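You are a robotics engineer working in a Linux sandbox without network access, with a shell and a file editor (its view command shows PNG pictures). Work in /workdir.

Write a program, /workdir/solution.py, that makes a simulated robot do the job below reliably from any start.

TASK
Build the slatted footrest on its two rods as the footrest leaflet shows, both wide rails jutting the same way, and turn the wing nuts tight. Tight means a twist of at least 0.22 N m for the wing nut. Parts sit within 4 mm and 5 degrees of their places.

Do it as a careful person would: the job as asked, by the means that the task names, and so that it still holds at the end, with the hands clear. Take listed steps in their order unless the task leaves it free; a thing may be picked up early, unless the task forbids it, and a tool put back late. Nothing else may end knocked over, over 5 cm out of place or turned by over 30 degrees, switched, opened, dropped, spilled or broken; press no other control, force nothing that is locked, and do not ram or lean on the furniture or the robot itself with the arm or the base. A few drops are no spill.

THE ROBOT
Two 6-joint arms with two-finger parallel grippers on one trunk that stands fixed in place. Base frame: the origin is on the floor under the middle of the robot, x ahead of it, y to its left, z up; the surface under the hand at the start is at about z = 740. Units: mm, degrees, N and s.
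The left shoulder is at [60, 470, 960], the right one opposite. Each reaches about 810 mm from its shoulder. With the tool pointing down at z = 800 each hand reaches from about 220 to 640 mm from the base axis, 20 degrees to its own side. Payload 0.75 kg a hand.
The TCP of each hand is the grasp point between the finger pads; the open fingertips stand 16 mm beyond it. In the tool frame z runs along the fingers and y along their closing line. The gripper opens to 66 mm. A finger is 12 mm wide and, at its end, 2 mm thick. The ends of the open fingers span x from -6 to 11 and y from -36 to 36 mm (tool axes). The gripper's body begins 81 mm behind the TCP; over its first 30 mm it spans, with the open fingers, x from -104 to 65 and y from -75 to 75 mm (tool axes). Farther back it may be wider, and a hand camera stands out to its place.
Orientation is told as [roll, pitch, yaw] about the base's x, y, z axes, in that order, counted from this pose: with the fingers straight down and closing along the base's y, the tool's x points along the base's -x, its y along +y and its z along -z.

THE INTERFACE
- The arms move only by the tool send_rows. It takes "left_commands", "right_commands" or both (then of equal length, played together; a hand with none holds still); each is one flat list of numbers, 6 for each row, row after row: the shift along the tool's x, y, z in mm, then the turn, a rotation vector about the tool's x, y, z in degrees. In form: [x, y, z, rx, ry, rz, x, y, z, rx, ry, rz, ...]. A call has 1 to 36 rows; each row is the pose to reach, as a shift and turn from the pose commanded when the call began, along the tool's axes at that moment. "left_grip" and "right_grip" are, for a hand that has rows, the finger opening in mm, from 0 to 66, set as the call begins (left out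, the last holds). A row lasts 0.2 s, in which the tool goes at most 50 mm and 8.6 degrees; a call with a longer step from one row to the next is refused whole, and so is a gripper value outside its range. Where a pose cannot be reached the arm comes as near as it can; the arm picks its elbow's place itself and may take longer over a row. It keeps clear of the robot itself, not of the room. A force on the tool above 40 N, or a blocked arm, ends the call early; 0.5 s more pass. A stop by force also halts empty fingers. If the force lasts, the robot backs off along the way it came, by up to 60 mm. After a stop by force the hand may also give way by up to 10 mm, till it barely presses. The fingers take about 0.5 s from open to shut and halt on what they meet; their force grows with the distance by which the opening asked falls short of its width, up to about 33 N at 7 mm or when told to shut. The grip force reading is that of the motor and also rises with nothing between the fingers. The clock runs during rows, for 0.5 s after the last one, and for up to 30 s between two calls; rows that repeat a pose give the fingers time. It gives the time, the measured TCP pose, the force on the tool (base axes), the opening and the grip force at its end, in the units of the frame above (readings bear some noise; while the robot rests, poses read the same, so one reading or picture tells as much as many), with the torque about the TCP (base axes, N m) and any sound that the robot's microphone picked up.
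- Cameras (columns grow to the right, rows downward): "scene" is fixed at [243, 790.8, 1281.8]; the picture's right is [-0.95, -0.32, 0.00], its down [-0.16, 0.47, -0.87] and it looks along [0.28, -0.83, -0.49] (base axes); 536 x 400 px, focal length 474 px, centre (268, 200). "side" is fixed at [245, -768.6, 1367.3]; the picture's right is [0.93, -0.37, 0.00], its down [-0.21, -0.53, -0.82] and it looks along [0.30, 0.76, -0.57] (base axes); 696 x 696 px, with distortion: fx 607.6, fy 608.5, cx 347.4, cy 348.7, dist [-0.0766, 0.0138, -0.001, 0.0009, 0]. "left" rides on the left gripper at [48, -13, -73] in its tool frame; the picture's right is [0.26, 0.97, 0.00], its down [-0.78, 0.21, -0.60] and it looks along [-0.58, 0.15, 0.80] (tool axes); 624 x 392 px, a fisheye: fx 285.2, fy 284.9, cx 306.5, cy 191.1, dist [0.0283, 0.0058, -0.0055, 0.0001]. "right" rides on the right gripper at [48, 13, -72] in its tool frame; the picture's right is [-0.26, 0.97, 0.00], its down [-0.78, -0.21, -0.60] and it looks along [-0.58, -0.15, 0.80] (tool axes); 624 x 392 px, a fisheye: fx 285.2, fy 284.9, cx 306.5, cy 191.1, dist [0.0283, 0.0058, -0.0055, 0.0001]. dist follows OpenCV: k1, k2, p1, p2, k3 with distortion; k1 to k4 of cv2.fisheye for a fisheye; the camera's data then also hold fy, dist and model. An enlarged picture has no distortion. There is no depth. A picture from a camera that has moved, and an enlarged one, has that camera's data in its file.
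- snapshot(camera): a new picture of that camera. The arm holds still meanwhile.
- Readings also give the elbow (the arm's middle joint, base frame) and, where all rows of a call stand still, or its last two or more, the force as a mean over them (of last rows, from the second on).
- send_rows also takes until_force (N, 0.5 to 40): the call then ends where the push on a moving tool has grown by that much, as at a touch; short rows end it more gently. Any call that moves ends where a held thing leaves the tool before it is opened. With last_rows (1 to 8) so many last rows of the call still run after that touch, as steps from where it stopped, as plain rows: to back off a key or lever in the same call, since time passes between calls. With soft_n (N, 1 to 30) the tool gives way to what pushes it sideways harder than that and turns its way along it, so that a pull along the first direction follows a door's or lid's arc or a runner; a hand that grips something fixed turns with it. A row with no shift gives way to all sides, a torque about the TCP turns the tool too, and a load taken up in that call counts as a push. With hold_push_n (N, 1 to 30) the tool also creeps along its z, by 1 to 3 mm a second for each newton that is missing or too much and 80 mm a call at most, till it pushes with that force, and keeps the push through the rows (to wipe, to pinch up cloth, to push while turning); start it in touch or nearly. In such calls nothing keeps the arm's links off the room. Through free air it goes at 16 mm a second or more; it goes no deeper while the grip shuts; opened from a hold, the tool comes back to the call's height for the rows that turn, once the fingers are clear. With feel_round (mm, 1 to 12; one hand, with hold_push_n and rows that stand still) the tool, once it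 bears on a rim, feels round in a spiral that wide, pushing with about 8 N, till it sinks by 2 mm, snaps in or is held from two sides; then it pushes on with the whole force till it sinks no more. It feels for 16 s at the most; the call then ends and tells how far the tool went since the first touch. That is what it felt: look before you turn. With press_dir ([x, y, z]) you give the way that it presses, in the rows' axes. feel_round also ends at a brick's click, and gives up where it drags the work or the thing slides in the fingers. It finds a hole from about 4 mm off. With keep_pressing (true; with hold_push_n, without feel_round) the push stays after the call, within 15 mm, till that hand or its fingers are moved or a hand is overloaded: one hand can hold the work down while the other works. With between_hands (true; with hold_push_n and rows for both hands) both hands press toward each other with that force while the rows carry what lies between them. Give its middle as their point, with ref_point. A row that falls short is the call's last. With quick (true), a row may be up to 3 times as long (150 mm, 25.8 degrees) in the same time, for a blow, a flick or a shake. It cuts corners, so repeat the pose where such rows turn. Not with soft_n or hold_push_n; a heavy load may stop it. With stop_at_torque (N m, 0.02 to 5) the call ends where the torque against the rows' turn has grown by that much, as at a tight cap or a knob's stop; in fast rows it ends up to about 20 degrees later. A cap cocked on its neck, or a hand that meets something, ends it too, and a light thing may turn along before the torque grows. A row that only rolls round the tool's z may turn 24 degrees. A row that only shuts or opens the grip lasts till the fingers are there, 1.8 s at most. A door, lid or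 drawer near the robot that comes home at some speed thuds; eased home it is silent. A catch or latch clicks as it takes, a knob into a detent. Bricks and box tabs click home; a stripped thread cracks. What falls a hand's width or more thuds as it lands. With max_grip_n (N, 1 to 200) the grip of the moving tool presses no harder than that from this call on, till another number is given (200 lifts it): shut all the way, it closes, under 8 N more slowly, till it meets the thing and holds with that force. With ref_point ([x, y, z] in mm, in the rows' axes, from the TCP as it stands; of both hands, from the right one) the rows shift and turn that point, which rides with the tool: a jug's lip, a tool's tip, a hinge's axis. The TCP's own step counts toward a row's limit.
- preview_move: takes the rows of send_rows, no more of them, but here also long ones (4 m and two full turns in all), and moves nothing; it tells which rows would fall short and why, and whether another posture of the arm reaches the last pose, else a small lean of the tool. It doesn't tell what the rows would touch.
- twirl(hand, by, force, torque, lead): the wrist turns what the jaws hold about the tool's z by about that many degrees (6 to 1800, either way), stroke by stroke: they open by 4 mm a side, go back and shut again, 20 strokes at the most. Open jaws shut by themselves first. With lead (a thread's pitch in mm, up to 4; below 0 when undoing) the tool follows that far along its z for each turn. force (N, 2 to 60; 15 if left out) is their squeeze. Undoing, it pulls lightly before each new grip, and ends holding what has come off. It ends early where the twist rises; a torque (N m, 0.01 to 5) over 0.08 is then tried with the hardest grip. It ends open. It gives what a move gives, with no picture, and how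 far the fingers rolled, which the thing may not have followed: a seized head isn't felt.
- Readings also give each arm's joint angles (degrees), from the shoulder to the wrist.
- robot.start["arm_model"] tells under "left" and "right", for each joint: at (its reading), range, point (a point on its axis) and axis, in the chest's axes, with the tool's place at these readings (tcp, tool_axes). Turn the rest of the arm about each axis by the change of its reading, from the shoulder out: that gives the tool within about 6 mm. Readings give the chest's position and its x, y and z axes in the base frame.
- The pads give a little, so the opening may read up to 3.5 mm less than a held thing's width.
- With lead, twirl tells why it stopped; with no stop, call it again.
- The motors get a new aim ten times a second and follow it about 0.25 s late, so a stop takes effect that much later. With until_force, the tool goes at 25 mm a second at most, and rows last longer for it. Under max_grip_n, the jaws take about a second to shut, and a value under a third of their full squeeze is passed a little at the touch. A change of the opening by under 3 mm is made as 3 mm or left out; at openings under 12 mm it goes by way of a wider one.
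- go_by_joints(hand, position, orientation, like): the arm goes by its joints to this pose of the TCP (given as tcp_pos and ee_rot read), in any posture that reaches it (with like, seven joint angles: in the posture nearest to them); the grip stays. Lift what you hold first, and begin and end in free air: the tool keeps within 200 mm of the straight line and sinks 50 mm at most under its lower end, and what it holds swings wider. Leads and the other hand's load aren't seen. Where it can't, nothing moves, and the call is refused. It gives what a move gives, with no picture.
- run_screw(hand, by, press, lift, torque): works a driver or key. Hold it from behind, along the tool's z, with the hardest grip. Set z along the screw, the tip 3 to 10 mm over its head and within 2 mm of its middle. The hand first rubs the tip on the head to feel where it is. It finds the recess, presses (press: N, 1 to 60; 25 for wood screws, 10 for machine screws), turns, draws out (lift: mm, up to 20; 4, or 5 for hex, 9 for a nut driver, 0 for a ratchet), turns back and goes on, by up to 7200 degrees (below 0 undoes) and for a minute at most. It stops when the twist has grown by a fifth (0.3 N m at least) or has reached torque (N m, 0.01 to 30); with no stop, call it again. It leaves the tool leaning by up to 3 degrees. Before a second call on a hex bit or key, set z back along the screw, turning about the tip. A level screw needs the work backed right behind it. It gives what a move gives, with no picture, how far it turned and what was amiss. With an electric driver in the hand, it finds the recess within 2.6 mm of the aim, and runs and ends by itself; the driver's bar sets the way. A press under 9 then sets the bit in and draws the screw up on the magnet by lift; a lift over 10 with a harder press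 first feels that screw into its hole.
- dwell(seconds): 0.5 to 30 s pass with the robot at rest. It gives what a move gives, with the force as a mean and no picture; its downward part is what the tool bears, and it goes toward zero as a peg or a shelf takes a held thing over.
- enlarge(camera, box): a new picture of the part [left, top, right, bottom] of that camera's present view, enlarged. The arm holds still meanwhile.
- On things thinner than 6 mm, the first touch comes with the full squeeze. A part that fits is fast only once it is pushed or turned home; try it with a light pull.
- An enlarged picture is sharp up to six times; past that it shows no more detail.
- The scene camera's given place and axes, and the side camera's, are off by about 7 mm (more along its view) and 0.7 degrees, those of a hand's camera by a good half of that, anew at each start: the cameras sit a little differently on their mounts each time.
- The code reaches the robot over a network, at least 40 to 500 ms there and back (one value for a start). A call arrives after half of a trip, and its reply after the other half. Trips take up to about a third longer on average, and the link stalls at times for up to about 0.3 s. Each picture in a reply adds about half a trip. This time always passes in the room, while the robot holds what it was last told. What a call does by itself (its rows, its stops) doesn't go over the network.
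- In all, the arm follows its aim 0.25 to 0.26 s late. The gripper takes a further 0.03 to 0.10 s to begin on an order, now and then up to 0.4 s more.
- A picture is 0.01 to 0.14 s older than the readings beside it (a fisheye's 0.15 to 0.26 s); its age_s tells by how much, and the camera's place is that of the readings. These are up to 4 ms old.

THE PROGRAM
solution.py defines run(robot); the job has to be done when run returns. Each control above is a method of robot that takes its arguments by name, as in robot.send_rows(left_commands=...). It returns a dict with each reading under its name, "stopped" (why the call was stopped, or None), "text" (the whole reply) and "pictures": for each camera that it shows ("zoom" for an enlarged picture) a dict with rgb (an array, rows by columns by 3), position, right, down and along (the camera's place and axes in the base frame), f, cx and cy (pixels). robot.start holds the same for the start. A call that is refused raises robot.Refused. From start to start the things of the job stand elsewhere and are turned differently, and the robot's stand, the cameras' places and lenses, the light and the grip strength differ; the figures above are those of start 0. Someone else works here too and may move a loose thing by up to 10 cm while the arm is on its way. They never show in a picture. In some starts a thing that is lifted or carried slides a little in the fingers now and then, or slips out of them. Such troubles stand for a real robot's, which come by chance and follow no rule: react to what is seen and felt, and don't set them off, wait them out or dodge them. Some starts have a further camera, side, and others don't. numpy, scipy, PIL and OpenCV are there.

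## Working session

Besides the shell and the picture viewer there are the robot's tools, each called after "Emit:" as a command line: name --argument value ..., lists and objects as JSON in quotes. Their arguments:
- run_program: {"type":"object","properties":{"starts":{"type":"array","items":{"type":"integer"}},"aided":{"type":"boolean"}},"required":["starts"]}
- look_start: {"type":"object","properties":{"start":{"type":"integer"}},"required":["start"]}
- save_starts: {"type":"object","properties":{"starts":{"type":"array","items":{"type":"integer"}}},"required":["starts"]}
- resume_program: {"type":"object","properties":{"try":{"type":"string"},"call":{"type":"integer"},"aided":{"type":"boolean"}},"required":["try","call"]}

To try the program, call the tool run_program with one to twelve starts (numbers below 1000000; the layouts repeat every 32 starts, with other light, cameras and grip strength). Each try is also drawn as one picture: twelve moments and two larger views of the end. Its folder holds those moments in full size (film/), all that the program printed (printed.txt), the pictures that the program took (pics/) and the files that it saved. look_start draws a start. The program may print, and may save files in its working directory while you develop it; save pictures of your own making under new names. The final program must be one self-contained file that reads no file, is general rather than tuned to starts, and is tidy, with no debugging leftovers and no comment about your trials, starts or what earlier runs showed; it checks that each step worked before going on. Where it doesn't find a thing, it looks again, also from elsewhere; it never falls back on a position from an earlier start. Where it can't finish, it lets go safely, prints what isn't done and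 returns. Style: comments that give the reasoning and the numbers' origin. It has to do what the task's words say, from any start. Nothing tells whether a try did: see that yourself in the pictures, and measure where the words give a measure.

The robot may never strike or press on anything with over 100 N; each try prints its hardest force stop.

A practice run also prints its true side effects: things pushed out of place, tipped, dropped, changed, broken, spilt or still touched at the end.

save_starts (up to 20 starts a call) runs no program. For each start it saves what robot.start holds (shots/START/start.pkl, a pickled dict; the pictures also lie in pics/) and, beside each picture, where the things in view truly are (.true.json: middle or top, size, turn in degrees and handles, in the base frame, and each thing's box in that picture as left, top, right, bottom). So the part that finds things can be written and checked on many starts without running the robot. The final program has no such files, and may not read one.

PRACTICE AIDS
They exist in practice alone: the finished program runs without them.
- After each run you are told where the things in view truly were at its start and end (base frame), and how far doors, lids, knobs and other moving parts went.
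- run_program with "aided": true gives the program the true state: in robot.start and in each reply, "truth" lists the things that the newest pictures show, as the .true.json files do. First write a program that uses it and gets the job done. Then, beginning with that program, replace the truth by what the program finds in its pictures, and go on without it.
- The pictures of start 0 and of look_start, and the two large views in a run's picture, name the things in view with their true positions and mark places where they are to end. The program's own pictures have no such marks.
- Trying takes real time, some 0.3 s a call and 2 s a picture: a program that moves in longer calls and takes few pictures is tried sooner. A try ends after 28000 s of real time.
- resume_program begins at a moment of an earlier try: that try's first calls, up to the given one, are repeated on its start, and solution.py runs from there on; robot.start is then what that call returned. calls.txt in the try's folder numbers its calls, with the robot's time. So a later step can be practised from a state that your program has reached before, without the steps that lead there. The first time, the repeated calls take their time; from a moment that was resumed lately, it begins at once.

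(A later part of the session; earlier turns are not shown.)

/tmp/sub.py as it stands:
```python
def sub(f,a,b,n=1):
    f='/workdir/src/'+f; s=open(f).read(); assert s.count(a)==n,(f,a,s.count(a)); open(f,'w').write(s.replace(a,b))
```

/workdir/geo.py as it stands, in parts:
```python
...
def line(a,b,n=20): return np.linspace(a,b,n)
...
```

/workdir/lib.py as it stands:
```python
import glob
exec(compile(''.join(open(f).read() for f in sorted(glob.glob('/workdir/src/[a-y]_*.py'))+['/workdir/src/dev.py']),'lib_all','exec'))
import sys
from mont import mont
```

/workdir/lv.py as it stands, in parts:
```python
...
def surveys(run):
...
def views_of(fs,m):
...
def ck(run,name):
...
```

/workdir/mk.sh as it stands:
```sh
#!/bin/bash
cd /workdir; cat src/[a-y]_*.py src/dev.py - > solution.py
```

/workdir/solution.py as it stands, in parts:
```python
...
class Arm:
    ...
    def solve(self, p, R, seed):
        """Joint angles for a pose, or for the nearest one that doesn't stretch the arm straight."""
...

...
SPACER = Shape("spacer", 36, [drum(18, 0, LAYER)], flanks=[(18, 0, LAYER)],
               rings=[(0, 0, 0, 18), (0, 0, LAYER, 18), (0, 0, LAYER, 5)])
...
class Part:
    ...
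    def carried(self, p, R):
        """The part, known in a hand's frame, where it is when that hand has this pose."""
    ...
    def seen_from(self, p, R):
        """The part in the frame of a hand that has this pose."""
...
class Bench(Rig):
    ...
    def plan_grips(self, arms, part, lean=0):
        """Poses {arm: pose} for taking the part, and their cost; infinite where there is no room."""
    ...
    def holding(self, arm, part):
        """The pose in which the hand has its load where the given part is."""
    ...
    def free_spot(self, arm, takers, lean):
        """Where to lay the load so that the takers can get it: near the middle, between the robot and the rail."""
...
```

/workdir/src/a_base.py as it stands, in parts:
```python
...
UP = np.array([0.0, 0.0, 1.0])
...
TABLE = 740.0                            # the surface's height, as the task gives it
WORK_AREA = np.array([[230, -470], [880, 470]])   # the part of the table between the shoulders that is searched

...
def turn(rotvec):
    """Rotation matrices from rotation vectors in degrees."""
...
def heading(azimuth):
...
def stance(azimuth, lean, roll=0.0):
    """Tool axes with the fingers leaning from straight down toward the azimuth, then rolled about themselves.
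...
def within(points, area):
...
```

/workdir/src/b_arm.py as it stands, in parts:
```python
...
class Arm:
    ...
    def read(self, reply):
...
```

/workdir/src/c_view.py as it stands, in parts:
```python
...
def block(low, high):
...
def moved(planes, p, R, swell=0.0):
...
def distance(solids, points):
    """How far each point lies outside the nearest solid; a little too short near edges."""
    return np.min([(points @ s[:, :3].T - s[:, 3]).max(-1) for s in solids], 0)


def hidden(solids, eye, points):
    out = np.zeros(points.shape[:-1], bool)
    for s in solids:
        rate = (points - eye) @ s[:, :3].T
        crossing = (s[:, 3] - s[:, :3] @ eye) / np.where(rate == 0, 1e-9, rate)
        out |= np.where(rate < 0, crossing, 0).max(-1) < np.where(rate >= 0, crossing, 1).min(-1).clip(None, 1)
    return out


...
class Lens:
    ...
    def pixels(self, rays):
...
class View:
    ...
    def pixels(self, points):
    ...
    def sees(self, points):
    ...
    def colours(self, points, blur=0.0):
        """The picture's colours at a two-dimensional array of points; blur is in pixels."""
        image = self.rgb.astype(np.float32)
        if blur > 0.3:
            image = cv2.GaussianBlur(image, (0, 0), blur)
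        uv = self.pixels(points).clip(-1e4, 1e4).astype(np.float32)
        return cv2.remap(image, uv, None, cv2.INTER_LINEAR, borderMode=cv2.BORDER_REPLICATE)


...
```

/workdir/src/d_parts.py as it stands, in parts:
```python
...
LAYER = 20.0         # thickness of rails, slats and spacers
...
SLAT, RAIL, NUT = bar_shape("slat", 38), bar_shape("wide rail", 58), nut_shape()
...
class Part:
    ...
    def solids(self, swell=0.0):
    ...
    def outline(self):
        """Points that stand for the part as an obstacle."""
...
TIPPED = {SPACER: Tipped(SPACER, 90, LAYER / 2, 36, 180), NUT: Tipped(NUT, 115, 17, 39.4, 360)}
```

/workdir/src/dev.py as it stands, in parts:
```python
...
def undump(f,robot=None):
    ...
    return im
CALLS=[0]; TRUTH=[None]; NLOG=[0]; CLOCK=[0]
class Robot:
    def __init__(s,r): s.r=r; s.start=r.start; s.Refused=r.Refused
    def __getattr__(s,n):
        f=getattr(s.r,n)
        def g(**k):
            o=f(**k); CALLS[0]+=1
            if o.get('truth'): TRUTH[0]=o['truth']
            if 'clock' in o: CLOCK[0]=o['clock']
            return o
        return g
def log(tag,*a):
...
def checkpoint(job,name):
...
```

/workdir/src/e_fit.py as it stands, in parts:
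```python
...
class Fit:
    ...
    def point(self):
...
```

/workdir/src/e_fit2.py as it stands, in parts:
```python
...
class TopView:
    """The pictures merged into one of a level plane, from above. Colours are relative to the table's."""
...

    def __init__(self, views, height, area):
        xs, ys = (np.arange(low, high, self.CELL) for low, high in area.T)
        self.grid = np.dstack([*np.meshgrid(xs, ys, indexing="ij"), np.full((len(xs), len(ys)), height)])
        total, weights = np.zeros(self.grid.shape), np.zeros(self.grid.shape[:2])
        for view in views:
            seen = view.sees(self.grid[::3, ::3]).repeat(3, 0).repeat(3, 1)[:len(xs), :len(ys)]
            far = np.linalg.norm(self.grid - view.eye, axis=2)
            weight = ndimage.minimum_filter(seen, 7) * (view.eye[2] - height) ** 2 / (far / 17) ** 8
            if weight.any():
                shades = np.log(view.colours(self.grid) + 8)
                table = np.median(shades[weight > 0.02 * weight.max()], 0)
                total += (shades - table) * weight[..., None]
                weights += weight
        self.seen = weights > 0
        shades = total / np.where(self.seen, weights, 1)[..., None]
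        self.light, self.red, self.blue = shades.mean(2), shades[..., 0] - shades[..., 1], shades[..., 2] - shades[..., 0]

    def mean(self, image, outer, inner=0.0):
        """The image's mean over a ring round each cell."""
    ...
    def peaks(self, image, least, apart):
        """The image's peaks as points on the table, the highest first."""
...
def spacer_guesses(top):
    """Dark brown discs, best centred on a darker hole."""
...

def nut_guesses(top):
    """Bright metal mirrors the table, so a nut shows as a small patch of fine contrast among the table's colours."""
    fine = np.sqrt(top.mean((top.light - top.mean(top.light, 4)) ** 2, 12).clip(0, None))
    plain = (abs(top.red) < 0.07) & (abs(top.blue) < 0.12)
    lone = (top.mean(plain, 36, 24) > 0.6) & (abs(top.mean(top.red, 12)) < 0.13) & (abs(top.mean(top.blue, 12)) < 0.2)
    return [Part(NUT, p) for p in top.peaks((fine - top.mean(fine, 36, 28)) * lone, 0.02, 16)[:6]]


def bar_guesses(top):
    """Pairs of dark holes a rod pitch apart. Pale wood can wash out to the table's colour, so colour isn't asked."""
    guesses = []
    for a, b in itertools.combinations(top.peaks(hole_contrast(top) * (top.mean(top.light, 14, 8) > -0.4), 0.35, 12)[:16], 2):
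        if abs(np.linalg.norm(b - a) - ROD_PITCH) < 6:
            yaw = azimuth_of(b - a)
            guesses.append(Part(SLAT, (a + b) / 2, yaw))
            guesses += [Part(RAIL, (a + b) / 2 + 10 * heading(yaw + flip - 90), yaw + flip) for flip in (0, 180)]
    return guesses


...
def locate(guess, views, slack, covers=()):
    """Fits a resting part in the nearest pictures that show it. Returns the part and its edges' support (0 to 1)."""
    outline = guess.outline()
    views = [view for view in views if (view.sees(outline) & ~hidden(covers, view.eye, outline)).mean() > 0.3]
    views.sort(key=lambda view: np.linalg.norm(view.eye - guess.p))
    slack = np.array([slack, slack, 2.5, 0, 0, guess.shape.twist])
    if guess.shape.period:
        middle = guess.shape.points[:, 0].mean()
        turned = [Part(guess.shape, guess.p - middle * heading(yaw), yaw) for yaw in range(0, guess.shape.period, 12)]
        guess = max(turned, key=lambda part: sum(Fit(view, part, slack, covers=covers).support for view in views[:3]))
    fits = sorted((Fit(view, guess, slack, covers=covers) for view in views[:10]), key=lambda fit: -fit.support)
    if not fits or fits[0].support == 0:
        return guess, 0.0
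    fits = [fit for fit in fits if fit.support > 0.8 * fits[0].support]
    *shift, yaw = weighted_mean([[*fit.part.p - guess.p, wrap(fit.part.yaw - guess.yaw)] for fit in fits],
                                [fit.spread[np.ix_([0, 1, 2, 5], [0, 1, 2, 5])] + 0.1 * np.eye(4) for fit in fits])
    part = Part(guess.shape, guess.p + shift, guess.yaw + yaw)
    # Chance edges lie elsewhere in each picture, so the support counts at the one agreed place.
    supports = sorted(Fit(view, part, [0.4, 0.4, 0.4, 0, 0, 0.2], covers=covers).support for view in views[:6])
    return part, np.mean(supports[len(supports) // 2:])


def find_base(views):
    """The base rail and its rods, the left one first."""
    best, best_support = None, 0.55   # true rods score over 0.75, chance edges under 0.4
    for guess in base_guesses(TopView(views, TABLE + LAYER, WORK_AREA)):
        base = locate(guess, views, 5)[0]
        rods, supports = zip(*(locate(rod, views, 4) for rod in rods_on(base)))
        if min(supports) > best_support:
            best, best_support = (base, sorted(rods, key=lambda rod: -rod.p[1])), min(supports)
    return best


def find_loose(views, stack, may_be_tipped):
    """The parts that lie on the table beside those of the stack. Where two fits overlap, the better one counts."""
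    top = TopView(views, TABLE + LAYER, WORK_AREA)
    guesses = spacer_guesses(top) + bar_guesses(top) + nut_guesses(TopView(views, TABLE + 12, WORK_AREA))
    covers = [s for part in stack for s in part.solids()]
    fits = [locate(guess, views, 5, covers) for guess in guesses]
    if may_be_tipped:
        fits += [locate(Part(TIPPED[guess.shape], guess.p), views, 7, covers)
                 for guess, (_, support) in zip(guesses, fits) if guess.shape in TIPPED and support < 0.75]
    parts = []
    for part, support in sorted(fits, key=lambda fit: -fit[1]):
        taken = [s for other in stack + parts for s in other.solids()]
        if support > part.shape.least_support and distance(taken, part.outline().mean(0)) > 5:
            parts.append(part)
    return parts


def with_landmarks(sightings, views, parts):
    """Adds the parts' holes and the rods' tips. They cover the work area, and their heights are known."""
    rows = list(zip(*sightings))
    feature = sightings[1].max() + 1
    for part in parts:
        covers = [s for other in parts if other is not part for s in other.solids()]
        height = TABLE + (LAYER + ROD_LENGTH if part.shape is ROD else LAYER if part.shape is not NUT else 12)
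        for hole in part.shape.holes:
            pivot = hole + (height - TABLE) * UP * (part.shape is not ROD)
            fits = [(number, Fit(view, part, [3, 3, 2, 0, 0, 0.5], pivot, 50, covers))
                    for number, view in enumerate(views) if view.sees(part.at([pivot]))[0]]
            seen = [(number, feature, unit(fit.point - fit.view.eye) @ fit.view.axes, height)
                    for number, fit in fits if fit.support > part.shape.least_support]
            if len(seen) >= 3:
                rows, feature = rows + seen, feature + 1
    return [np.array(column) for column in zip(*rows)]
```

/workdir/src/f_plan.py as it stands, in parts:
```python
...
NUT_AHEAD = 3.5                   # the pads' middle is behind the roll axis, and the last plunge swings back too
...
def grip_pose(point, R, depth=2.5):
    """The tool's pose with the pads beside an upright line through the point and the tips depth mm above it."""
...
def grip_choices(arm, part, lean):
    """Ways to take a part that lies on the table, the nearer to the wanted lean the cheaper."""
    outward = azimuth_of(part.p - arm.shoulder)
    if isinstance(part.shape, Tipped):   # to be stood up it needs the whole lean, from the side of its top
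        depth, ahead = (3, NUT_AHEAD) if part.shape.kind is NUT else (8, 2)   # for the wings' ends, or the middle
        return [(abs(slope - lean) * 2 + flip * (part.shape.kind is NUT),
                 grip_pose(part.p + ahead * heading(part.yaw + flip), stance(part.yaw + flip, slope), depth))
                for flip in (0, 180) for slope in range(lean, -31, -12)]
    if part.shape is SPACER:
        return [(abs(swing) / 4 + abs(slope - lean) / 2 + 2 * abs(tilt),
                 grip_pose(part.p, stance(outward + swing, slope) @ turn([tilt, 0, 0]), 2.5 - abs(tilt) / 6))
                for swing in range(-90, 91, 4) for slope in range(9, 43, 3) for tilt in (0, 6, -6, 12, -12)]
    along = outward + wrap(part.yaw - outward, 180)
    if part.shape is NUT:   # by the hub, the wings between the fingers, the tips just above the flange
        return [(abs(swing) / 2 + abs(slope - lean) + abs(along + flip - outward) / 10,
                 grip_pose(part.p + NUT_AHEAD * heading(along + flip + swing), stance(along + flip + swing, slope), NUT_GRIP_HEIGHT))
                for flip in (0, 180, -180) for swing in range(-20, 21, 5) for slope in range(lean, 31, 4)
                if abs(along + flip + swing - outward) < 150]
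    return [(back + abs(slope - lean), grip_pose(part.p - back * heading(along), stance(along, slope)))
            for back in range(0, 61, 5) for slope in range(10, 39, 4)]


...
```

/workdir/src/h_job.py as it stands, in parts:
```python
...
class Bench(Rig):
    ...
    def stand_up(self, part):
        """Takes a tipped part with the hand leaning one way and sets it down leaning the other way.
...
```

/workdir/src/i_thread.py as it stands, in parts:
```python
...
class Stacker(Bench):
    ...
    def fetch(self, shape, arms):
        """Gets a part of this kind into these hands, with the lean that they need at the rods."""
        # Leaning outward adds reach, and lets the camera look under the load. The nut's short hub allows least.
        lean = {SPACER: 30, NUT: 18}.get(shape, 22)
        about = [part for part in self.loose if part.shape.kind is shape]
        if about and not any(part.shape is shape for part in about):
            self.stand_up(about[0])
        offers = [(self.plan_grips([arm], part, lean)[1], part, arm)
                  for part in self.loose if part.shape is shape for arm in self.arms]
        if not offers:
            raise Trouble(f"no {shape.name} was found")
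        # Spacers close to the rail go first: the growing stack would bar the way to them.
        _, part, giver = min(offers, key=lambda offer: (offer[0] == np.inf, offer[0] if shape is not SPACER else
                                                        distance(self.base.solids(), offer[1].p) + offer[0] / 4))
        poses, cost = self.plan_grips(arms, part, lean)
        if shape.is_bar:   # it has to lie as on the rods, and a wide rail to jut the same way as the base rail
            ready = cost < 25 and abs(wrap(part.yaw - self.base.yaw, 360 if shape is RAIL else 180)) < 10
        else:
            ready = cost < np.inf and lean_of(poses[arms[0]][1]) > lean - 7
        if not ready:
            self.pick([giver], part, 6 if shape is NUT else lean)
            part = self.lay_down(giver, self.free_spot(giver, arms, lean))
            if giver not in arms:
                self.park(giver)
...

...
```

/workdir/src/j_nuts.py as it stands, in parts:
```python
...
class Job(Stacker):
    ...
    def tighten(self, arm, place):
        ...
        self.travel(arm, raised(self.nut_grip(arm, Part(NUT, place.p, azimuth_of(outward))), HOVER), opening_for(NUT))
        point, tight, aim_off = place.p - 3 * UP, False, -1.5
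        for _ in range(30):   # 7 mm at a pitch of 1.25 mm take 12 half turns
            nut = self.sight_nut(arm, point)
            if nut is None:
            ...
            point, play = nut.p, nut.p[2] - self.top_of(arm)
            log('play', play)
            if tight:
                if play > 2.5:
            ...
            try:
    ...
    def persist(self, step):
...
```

View /workdir/v/a.png

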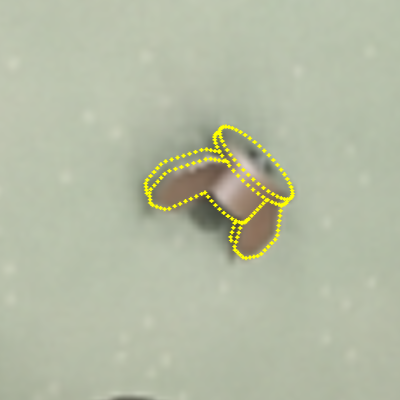

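```bash
cd /workdir; python3 - <<'E'
exec(open('/tmp/sub.py').read())
sub('c_view.py','''        image = self.rgb.astype(np.float32)
        if blur > 0.3:
            image = cv2.GaussianBlur(image, (0, 0), blur)
        uv = self.pixels(points).clip(-1e4, 1e4).astype(np.float32)
        return cv2.remap(image, uv, None, cv2.INTER_LINEAR, borderMode=cv2.BORDER_REPLICATE)
''','''        uv = self.pixels(points).clip(0, self.lens.size - 1)
        low, high = (uv.min((0, 1)) - 3 * blur).clip(0).astype(int), (uv.max((0, 1)) + 3 * blur).astype(int) + 2
        image = self.rgb[low[1]:high[1], low[0]:high[0]].astype(np.float32)
        if blur > 0.3:
            image = cv2.GaussianBlur(image, (0, 0), blur)
        return cv2.remap(image, (uv - low).astype(np.float32), None, cv2.INTER_LINEAR, borderMode=cv2.BORDER_REPLICATE)
''')
sub('e_fit2.py','''    def __init__(self, views, height, area):
        xs, ys = (np.arange(low, high, self.CELL) for low, high in area.T)
''','''    def __init__(self, views, height, covers=()):
        xs, ys = (np.arange(low, high, self.CELL) for low, high in WORK_AREA.T)
''')
sub('e_fit2.py','''            seen = view.sees(self.grid[::3, ::3]).repeat(3, 0).repeat(3, 1)[:len(xs), :len(ys)]
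            far = np.linalg.norm(self.grid - view.eye, axis=2)
            weight = ndimage.minimum_filter(seen, 7) * (view.eye[2] - height) ** 2 / (far / 17) ** 8
''','''            seen = view.sees(self.grid[::3, ::3]) & ~hidden(covers, view.eye, self.grid[::3, ::3])
            seen = seen.repeat(3, 0).repeat(3, 1)[:len(xs), :len(ys)]
            far = np.linalg.norm(self.grid - view.eye, axis=2)
            weight = ndimage.minimum_filter(seen, 7) * (view.eye[2] - height) ** 2 / (far / 17) ** 8
''')
s=open('src/e_fit2.py').read()
a=s.index('def nut_guesses'); b=s.index('def bar_guesses')
s=s[:a]+'''def nut_guesses(top, taken):
    """Bright metal takes on any colour, so a nut is looked for as a small patch of fine contrast on the free table."""
    fine = np.sqrt(top.mean((top.light - top.mean(top.light, 4)) ** 2, 12).clip(0, None))
    steps = np.dstack(np.mgrid[-24:25, -24:25])
    lines = [(abs(steps @ heading(angle)[:2]) < 0.6) & (np.hypot(*steps.T) < 24) for angle in range(0, 180, 15)]
    edges = np.max([cv2.morphologyEx(fine, cv2.MORPH_OPEN, line.astype(np.uint8)) for line in lines], 0)
    plain = top.mean((abs(top.red) < 0.07) & (abs(top.blue) < 0.12) & top.seen, 36, 24) > 0.5
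    return [Part(NUT, p) for p in top.peaks((fine - edges) * plain, 0.015, 16) if distance(taken, p + UP) > 10][:6]


'''+s[b:]
a=s.index('def find_loose'); b=s.index('def with_landmarks')
s=s[:a]+'''def confirmed(guesses, views, known, may_be_tipped):
    """The parts that bear out the guesses. Where two fits overlap, the better one counts."""
    covers = [s for part in known for s in part.solids()]
    fits = [locate(guess, views, 5, covers) for guess in guesses]
    if may_be_tipped:
        fits += [locate(Part(TIPPED[guess.shape], guess.p), views, 8, covers)
                 for guess, (_, support) in zip(guesses, fits) if guess.shape in TIPPED and support < 0.75]
    parts = []
    for part, support in sorted(fits, key=lambda fit: -fit[1]):
        middle = part.outline().mean(0)
        if support > part.shape.least_support and within(middle, WORK_AREA) and distance(covers, middle) > 5:
            parts.append(part)
            covers += part.solids()
    return parts


def find_loose(views, stack, may_be_tipped):
    """The parts that lie on the table beside those of the stack."""
    height = max(part.p[2] for part in stack) + LAYER - TABLE
    bulk = [moved(block([-150, -29, 0], [150, 29, height]), stack[0].p, stack[0].R)]
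    top = TopView(views, TABLE + LAYER, bulk)
    wooden = confirmed(spacer_guesses(top) + bar_guesses(top), views, stack, may_be_tipped)
    guesses = nut_guesses(TopView(views, TABLE + 12, bulk), bulk + [s for part in wooden for s in part.solids()])
    return wooden + confirmed(guesses, views, stack + wooden, may_be_tipped)


'''+s[b:]
s=s.replace('TopView(views, TABLE + LAYER, WORK_AREA)','TopView(views, TABLE + LAYER)')
open('src/e_fit2.py','w').write(s)
sub('a_base.py','[880, 470]','[880, 465]')
sub('i_thread.py','self.stand_up(about[0])','self.stand_up(min(about, key=lambda part: np.linalg.norm(part.p - self.base.p)))')
E
cat > /tmp/a.py <<'E'
import sys; sys.path.insert(0,'/workdir')
from lv import *
import lib
old=lib.nut_guesses
def ng(top,taken):
    g=old(top,taken); print('   guesses',[p.p[:2].round().tolist() for p in g]); return g
lib.nut_guesses=ng
for run,name,sl in (('031_start2','s9',slice(1,5)),('031_start3','s9',slice(1,2)),('031_start5','s0',slice(0,2)),('031_start7','s2',slice(1,2)),('031_start1','s6',slice(2,3)),('031_start0','s0',slice(0,1)),('031_start4','s0',slice(0,1)),('031_start6','s0',slice(0,1))):
    m=ck(run,name)
    for fs in surveys(run)[sl]:
        views=views_of(fs,m); t=time.time()
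        L=find_loose(views,m.stack,name!='s0'); t=time.time()-t
        print(run,'%.1fs'%t,[(p.shape.name,p.p.round().tolist(),round(p.yaw),round(float(locate(p,views,2,m.covers())[1]),2)) for p in L if p.shape.kind is NUT or p.shape.kind is not p.shape],len(L))
E
python3 /tmp/a.py
```

```text
   guesses [[470.0, 175.0], [424.0, -16.0], [538.0, 464.0], [545.0, 205.0], [512.0, -401.0], [695.0, -407.0]]
031_start2 28.2s [('tipped spacer', [754.0, 222.0, 740.0], 83, 0.54), ('wing nut', [467.0, 173.0, 740.0], 123, 0.89), ('tipped wing nut', [434.0, -10.0, 739.0], 174, 0.54)] 3
   guesses [[426.0, -14.0], [534.0, 464.0], [524.0, -412.0], [746.0, 204.0], [744.0, -204.0], [821.0, 205.0]]
031_start2 30.8s [('tipped spacer', [790.0, -179.0, 745.0], 93, 0.51), ('tipped wing nut', [434.0, -10.0, 740.0], -179, 0.56)] 2
   guesses [[425.0, -16.0], [748.0, 208.0], [737.0, -407.0], [582.0, 462.0], [880.0, -125.0], [749.0, 446.0]]
031_start2 31.6s [('tipped spacer', [538.0, 465.0, 740.0], 155, 0.78), ('tipped wing nut', [434.0, -10.0, 740.0], -179, 0.59)] 2
   guesses [[422.0, -17.0], [746.0, 211.0], [526.0, -416.0], [684.0, -414.0], [880.0, -12.0], [532.0, 460.0]]
031_start2 30.4s [('tipped spacer', [800.0, -175.0, 742.0], 98, 0.59), ('tipped wing nut', [434.0, -10.0, 739.0], -179, 0.61)] 2
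   guesses [[376.0, 259.0], [778.0, 206.0], [602.0, 462.0], [230.0, 116.0], [552.0, 463.0], [230.0, 312.0]]
031_start3 29.2s [('wing nut', [372.0, 259.0, 740.0], 75, 0.77)] 1
   guesses [[472.0, 154.0], [454.0, 214.0], [527.0, 199.0], [542.0, 464.0], [760.0, 211.0], [706.0, -422.0]]
031_start5 18.4s [('wing nut', [468.0, 153.0, 740.0], 92, 0.79), ('wing nut', [450.0, 217.0, 740.0], 74, 0.78)] 11
   guesses [[470.0, 154.0], [454.0, 217.0], [694.0, -420.0], [755.0, 208.0], [494.0, -467.0], [864.0, -336.0]]
031_start5 16.5s [('wing nut', [450.0, 217.0, 740.0], 75, 0.78), ('wing nut', [468.0, 153.0, 740.0], 92, 0.82)] 11
   guesses [[444.0, 202.0], [432.0, 337.0], [756.0, 202.0], [538.0, 194.0], [546.0, 458.0], [690.0, -426.0]]
031_start7 32.0s [('wing nut', [441.0, 202.0, 740.0], 80, 0.78), ('wing nut', [431.0, 335.0, 740.0], 90, 0.75), ('tipped wing nut', [692.0, -408.0, 739.0], -96, 0.6)] 10
   guesses [[419.0, 210.0], [544.0, 373.0], [766.0, 208.0], [680.0, -413.0], [230.0, 310.0], [548.0, -418.0]]
031_start1 32.0s [('wing nut', [415.0, 209.0, 740.0], 97, 0.73), ('wing nut', [542.0, 371.0, 740.0], 126, 0.65)] 5
   guesses [[358.0, 212.0], [474.0, 360.0], [506.0, 7.0], [702.0, -408.0], [880.0, 338.0], [534.0, -408.0]]
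031_start0 17.2s [('wing nut', [354.0, 211.0, 740.0], 119, 0.85), ('wing nut', [473.0, 358.0, 740.0], 93, 0.7)] 11
   guesses [[438.0, 342.0], [456.0, 253.0], [818.0, 301.0], [538.0, -398.0], [854.0, 296.0], [726.0, 292.0]]
031_start4 16.7s [('wing nut', [454.0, 252.0, 739.0], 86, 0.74), ('wing nut', [436.0, 341.0, 742.0], 77, 0.7)] 11
   guesses [[431.0, 277.0], [448.0, 176.0], [880.0, 336.0], [762.0, 238.0], [533.0, -412.0], [233.0, -262.0]]
031_start6 16.2s [('wing nut', [445.0, 176.0, 740.0], 86, 0.74), ('wing nut', [431.0, 275.0, 739.0], 140, 0.68)] 11
```

```bash
cd /workdir; cat > /tmp/a.py <<'E'
import sys; sys.path.insert(0,'/workdir')
from lv import *
m=ck('031_start7','s2'); views=views_of(surveys('031_start7')[1],m)
import cProfile,pstats; cProfile.run('L=find_loose(views,m.stack,True)','/tmp/p'); pstats.Stats('/tmp/p').sort_stats('cumtime').print_stats(18)
E
python3 /tmp/a.py | tail -24 | cut -c1-150
```

```text
   Ordered by: cumulative time
   List reduced from 237 to 18 due to restriction <18>

   ncalls  tottime  percall  cumtime  percall filename:lineno(function)
        1    0.000    0.000   35.788   35.788 {built-in method builtins.exec}
        1    0.002    0.002   35.788   35.788 <string>:1(<module>)
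        1    0.000    0.000   35.786   35.786 lib_all:746(find_loose)
        2    0.002    0.001   28.753   14.377 lib_all:730(confirmed)
       55    0.012    0.000   28.748    0.523 lib_all:697(locate)
     1892    1.682    0.001   27.354    0.014 lib_all:556(__init__)
     5675    1.609    0.000   20.033    0.004 lib_all:519(edge_marks)
5694/2457    0.006    0.000   17.476    0.007 {built-in method builtins.max}
      360    0.001    0.000   17.473    0.049 lib_all:706(<lambda>)
      360    0.003    0.000   17.472    0.049 {built-in method builtins.sum}
     1440    0.011    0.000   17.469    0.012 lib_all:706(<genexpr>)
   449937   11.920    0.000   11.920    0.000 {method 'reduce' of 'numpy.ufunc' objects}
    14086    4.749    0.000   10.646    0.001 lib_all:207(hidden)
     5721    0.455    0.000   10.330    0.002 lib_all:279(colours)
34156/19540    0.041    0.000    9.930    0.001 {built-in method builtins.sorted}
     7043    0.232    0.000    8.149    0.001 lib_all:274(sees)
        2    0.513    0.257    6.758    3.379 lib_all:608(__init__)
      537    0.004    0.000    6.342    0.012 lib_all:707(<genexpr>)
```

```bash
cd /workdir; python3 - <<'E'
exec(open('/tmp/sub.py').read())
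sub('c_view.py','''    out = np.zeros(points.shape[:-1], bool)
    for s in solids:
        rate = (points - eye) @ s[:, :3].T
        crossing = (s[:, 3] - s[:, :3] @ eye) / np.where(rate == 0, 1e-9, rate)
        out |= np.where(rate < 0, crossing, 0).max(-1) < np.where(rate >= 0, crossing, 1).min(-1).clip(None, 1)
    return out
''','''    """Whether the line of sight enters a solid's last plane before it leaves the first, short of the point."""
    sights = (points - eye).reshape(-1, 3).T
    out = np.zeros(sights.shape[1], bool)
    for s in solids:
        rate = s[:, :3] @ sights + 1e-9
        crossing = (s[:, 3] - s[:, :3] @ eye)[:, None] / rate
        out |= np.where(rate < 0, crossing, 0).max(0) < np.where(rate < 0, 1, crossing).min(0, initial=1)
    return out.reshape(points.shape[:-1])
''')
sub('c_view.py','''    return np.min([(points @ s[:, :3].T - s[:, 3]).max(-1) for s in solids], 0)
''','''    flat = np.r_[points.reshape(-1, 3).T, -np.ones((1, points.size // 3))]
    return np.min([(s @ flat).max(0) for s in solids], 0).reshape(points.shape[:-1])
''')
sub('c_view.py','''        low, high = (uv.min((0, 1)) - 3 * blur).clip(0).astype(int), (uv.max((0, 1)) + 3 * blur).astype(int) + 2
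''','''        low = (np.array([uv[..., 0].min(), uv[..., 1].min()]) - 3 * blur).clip(0).astype(int)
        high = (np.array([uv[..., 0].max(), uv[..., 1].max()]) + 3 * blur).astype(int) + 2
''')
sub('e_fit2.py',"""for yaw in range(0, guess.shape.period, 12)]""","""for yaw in range(0, guess.shape.period, 15)]""")
E
python3 /tmp/a.py | tail -24 | cut -c1-150
```

```text
   Ordered by: cumulative time
   List reduced from 238 to 18 due to restriction <18>

   ncalls  tottime  percall  cumtime  percall filename:lineno(function)
        1    0.000    0.000   23.058   23.058 {built-in method builtins.exec}
        1    0.000    0.000   23.058   23.058 <string>:1(<module>)
        1    0.000    0.000   23.058   23.058 lib_all:750(find_loose)
        2    0.002    0.001   18.756    9.378 lib_all:734(confirmed)
       55    0.011    0.000   18.751    0.341 lib_all:701(locate)
     1676    1.412    0.001   18.016    0.011 lib_all:560(__init__)
     5026    1.362    0.000   11.991    0.002 lib_all:523(edge_marks)
5044/2457    0.004    0.000   10.455    0.004 {built-in method builtins.max}
      288    0.001    0.000   10.452    0.036 lib_all:710(<lambda>)
      288    0.002    0.000   10.451    0.036 {built-in method builtins.sum}
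     1152    0.009    0.000   10.449    0.009 lib_all:710(<genexpr>)
30259/15643    0.029    0.000    7.600    0.000 {built-in method builtins.sorted}
     5071    0.422    0.000    6.317    0.001 lib_all:282(colours)
    11465    0.710    0.000    5.001    0.000 lib_all:274(pixels)
      537    0.004    0.000    4.916    0.009 lib_all:711(<genexpr>)
    11465    2.162    0.000    4.291    0.000 lib_all:243(pixels)
    12788    3.237    0.000    4.048    0.000 lib_all:208(hidden)
        2    0.584    0.292    4.040    2.020 lib_all:612(__init__)
```

```bash
cd /workdir; ls -l --time-style=+%H:%M:%S runs/031_start0/L*_nut.jpg | awk '{print $6,$7}' | sed 's/runs.031_start0.//' | awk 'NR%12==1' | tr '\n' ' '; ps aux --sort=-%cpu | head -5 | cut -c1-200
```

```text
04:19:25 L0617_nut.jpg 04:28:24 L0759_nut.jpg 04:39:10 L0913_nut.jpg 04:47:45 L1050_nut.jpg 04:58:10 L1204_nut.jpg 05:09:19 L1357_nut.jpg 05:19:47 L1502_nut.jpg 05:31:57 L1650_nut.jpg 05:44:24 L1792_nut.jpg 05:56:44 L1935_nut.jpg 06:06:09 L2078_nut.jpg 06:16:04 L2207_nut.jpg 06:26:55 L2351_nut.jpg 06:37:26 L2494_nut.jpg 06:49:50 L2649_nut.jpg 07:01:50 L2799_nut.jpg 07:10:41 L2934_nut.jpg 07:21:45 L3089_nut.jpg 07:33:20 L3243_nut.jpg USER       PID %CPU %MEM    VSZ   RSS TTY      STAT START   TIME COMMAND
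root         1  0.3  0.3  65432 13480 ?        S<Ll Dec24   2:12 /process_api --firecracker-init --addr 0.0.0.0:2024 --max-ws-buffer-size 32768 --block-local-connections --log-vsock-port 5002 --contro
root      5777  0.2  0.0      0     0 ?        I    07:34   0:04 [kdamond.0]
root      5784  0.0  0.0      0     0 ?        I    07:37   0:00 [kworker/0:2-mm_percpu_wq]
```

```bash
cd /workdir; python3 - <<'E'
exec(open('/tmp/sub.py').read())
sub('j_nuts.py','''        point, tight, aim_off = place.p - 3 * UP, False, -1.5
        for _ in range(30):   # 7 mm at a pitch of 1.25 mm take 12 half turns
''','''        point, tight, aim_off, plays = place.p - 3 * UP, False, -1.5, []
        while len(plays) < 7 or plays[-7] - plays[-1] > 1:   # six half turns should bring it down by 3.7 mm
''')
sub('j_nuts.py','''            log('play', play)
''','''            plays.append(play)
            log('play', play)
''')
sub('dev.py','''            o=f(**k); CALLS[0]+=1
''','''            if time.time()-T0>LIMIT[0]*60: raise RuntimeError('dev time limit')
            o=f(**k); CALLS[0]+=1
''')
sub('dev.py','CALLS=[0];',"T0=os.path.getmtime('solution.py') if 0 else None\nCALLS=[0];")
sub('dev.py',"T0=os.path.getmtime('solution.py') if 0 else None\n","LIMIT=[1500,2600]\n")
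sub('dev.py',"if time.time()-T0>LIMIT[0]*60: raise RuntimeError('dev time limit')","if CALLS[0]>LIMIT[0] or CLOCK[0]>LIMIT[1]: raise Enough()")
sub('dev.py',"class Robot:","class Enough(Exception): pass\nclass Robot:")
E
cat > /tmp/full.py <<'E'
def run(robot):
    global print
    say=print; print=lambda *a,**k: None if not k else say(*a,**k)
    job=Job(Robot(robot)); steps=job.steps()
    try:
        for number,(name,step) in enumerate(steps):
            ok=job.persist(step); checkpoint(job,'s%d'%number)
            if not ok: say('Not done from',number,name); return
    except Enough: say('dev limit at',number); return
    say('DONE')
E
./mk.sh < /tmp/full.py; cat > /tmp/a.py <<'E'
import sys; sys.path.insert(0,'/workdir')
from lv import *
# dry run of the planning for standing parts up
m,p=undump('/tmp/tip.pkl'); m=ck('031_start2','s9')
import random
for k in range(14):
    sh=TIPPED[[NUT,SPACER][k%2]]; part=Part(sh,[random.uniform(330,700),random.uniform(200,380),740] if k>3 else [434,-10,740],random.uniform(0,360)); m.loose=[part]
    t=time.time(); costs={a:m.plan_grips([a],part,42)[1] for a in m.arms}; a=min(costs,key=costs.get)
    if costs[a]==np.inf: print(sh.name,part.p,part.yaw,'NO'); continue
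    pose=m.plan_grips([a],part,42)[0][a]; m.loose=[]; m.loads={a:part.seen_from(*pose)}; txt=''
    try:
        if costs[a]>=24:
            part=m.free_spot(a,[a],42); txt='via %s %d'%(part.p,part.yaw); pose=m.plan_grips([a],part,42)[0][a]; m.loads={a:part.seen_from(*pose)}
        f=m.loads[a].R[2]; lean=np.degrees(np.arctan2(f[0],-f[2])); spot=m.free_spot(a,[],0,lean+np.copysign(35,lean)); h=m.holding(a,spot)
        print(sh.name,a.side,round(costs[a]),txt,'lean',round(lean),spot.p,'axis',sh.body.carried(spot.p,spot.R).R[:,2],h[0],a.solve(*h,a.at),'%.1fs'%(time.time()-t))
    except Trouble as e: print(sh.name,costs[a],txt,e)
E
python3 /tmp/a.py
```

```text
tipped wing nut right 90 via [395.   0. 740.] 59 lean 42 [395.     0.   759.52] axis [ 0.53 -0.31  0.79] [377.78   9.94 766.69] [ 68.05  66.58  41.69 -37.6   79.65 -72.88] 0.3s
tipped spacer right 7  lean 42 [395.     0.   749.74] axis [ 0.19 -0.11  0.97] [373.86  12.21 759.51] [ 68.5   67.65  40.95 -37.56  79.63 -72.34] 0.1s
tipped wing nut left 0  lean 42 [395.     0.   759.52] axis [0.53 0.31 0.79] [377.78  -9.94 766.69] [ 67.21  65.24  43.96 -34.59  78.1  -73.38] 0.1s
tipped spacer right 11  lean -42 [395.     0.   749.74] axis [-0.19  0.11 -0.97] [373.86  12.21 759.51] [ 68.5   67.65  40.95 -37.56  79.63 -72.34] 0.1s
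tipped wing nut left 0  lean 42 [395.     0.   759.52] axis [0.53 0.31 0.79] [377.78  -9.94 766.69] [ 67.21  65.24  43.96 -34.59  78.1  -73.38] 0.1s
tipped spacer left 48 via [395.   0. 740.] 119 lean -42 [395.     0.   749.74] axis [-0.19 -0.11 -0.97] [373.86 -12.21 759.51] [ 67.65  66.29  43.26 -34.55  78.06 -72.83] 0.2s
tipped wing nut left 0  lean 42 [395.     0.   759.52] axis [0.53 0.31 0.79] [377.78  -9.94 766.69] [ 67.21  65.24  43.96 -34.59  78.1  -73.38] 0.1s
tipped spacer [527.78 217.39 740.  ] -148.11211634085166 NO
tipped wing nut [607.08 236.26 740.  ] -145.07451121181313 NO
tipped spacer left 0  lean -42 [395.     0.   749.74] axis [-0.19 -0.11 -0.97] [373.86 -12.21 759.51] [ 67.65  66.29  43.26 -34.55  78.06 -72.83] 0.1s
tipped wing nut [690.68 339.57 740.  ] -87.0342828687345 NO
tipped spacer [687.07 239.36 740.  ] 86.89107365752837 NO
tipped wing nut left 30 via [395.   0. 740.] -59 lean 42 [395.     0.   759.52] axis [0.53 0.31 0.79] [377.78  -9.94 766.69] [ 67.21  65.24  43.96 -34.59  78.1  -73.38] 0.2s
tipped spacer left 0  lean 42 [395.     0.   749.74] axis [0.19 0.11 0.97] [373.86 -12.21 759.51] [ 67.65  66.29  43.26 -34.55  78.06 -72.83] 0.1s
```

```bash
cd /workdir; python3 - <<'E'
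exec(open('/tmp/sub.py').read())
s=open('src/f_plan.py').read()
a=s.index('    if isinstance(part.shape, Tipped):'); b=s.index('    if part.shape is SPACER:')
s=s[:a]+'''    # To be stood up, a tipped part needs the whole lean and a square grip, a nut from the side of its wings.
    if part.shape is TIPPED[NUT]:
        return [(2 * (lean - slope) + flip,
                 grip_pose(part.p + NUT_AHEAD * heading(part.yaw + flip), stance(part.yaw + flip, slope), 3))
                for flip in (0, 180) for slope in range(lean, -31, -12)]
    if part.shape is TIPPED[SPACER]:
        return [(2 * (lean - slope + abs(swing) + abs(tilt)),
                 grip_pose(part.p, stance(part.yaw + flip + swing, slope) @ turn([tilt, 0, 0]), 8 - abs(tilt) / 4))
                for flip in (0, 180) for slope in range(lean, -31, -12) for swing in (0, 18, -18) for tilt in (0, 16, -16)]
'''+s[b:]
open('src/f_plan.py','w').write(s)
E
sed -i 's/range(14)/range(30)/; s/\[NUT,SPACER\]\[k%2\]/SPACER/' /tmp/a.py; python3 /tmp/a.py | cut -c1-90; ./mk.sh < /tmp/full.py
```

```text
tipped spacer left 0  lean -42 [395.     0.   749.74] axis [-0.19 -0.11 -0.97] [374.25 -11
tipped spacer left 0  lean -42 [395.     0.   749.74] axis [-0.19 -0.11 -0.97] [374.25 -11
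tipped spacer left 0  lean 42 [395.     0.   749.74] axis [0.19 0.11 0.97] [374.25 -11.98 
tipped spacer left 24 via [395.   0. 740.] 119 lean -42 [395.     0.   749.74] axis [-0.19
tipped spacer left 13  lean -42 [395.     0.   749.74] axis [-0.19 -0.11 -0.97] [374.25 -1
tipped spacer left 0  lean -42 [395.     0.   749.74] axis [-0.19 -0.11 -0.97] [374.25 -11
tipped spacer left 0  lean 42 [395.     0.   749.74] axis [0.19 0.11 0.97] [374.25 -11.98 
tipped spacer left 26 via [395.   0. 740.] -59 lean 42 [395.     0.   749.74] axis [0.19 0
tipped spacer left 92 via [395.   0. 740.] 119 lean -42 [395.     0.   749.74] axis [-0.19
tipped spacer left 32 via [395.   0. 740.] 119 lean -42 [395.     0.   749.74] axis [-0.19
tipped spacer left 0  lean 42 [395.     0.   749.74] axis [0.19 0.11 0.97] [374.25 -11.98 
tipped spacer left 0  lean 42 [395.     0.   749.74] axis [0.19 0.11 0.97] [374.25 -11.98 
tipped spacer left 0  lean 42 [395.     0.   749.74] axis [0.19 0.11 0.97] [374.25 -11.98 
tipped spacer left 0  lean 42 [395.     0.   749.74] axis [0.19 0.11 0.97] [374.25 -11.98 
tipped spacer left 0  lean 42 [395.     0.   749.74] axis [0.19 0.11 0.97] [374.25 -11.98 
tipped spacer left 0  lean 42 [395.     0.   749.74] axis [0.19 0.11 0.97] [374.25 -11.98 
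tipped spacer left 15  lean 42 [395.     0.   749.74] axis [0.19 0.11 0.97] [374.25 -11.98
tipped spacer left 32 via [395.   0. 740.] -59 lean 42 [395.     0.   749.74] axis [0.19 0
tipped spacer left 0  lean 42 [395.     0.   749.74] axis [0.19 0.11 0.97] [374.25 -11.98 
tipped spacer left 0  lean 42 [395.     0.   749.74] axis [0.19 0.11 0.97] [374.25 -11.98 
tipped spacer left 0  lean 42 [395.     0.   749.74] axis [0.19 0.11 0.97] [374.25 -11.98 
tipped spacer left 0  lean 42 [395.     0.   749.74] axis [0.19 0.11 0.97] [374.25 -11.98 
tipped spacer left 0  lean 42 [395.     0.   749.74] axis [0.19 0.11 0.97] [374.25 -11.98 
tipped spacer left 32 via [395.   0. 740.] -59 lean 42 [395.     0.   749.74] axis [0.19 0
tipped spacer left 0  lean 42 [395.     0.   749.74] axis [0.19 0.11 0.97] [374.25 -11.98 
tipped spacer left 0  lean 42 [395.     0.   749.74] axis [0.19 0.11 0.97] [374.25 -11.98 
tipped spacer left 0  lean 42 [395.     0.   749.74] axis [0.19 0.11 0.97] [374.25 -11.98 
tipped spacer left 0  lean 42 [395.     0.   749.74] axis [0.19 0.11 0.97] [374.25 -11.98 
tipped spacer left 24 via [395.   0. 740.] -59 lean 42 [395.     0.   749.74] axis [0.19 0
tipped spacer left 0  lean 42 [395.     0.   749.74] axis [0.19 0.11 0.97] [374.25 -11.98 
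```

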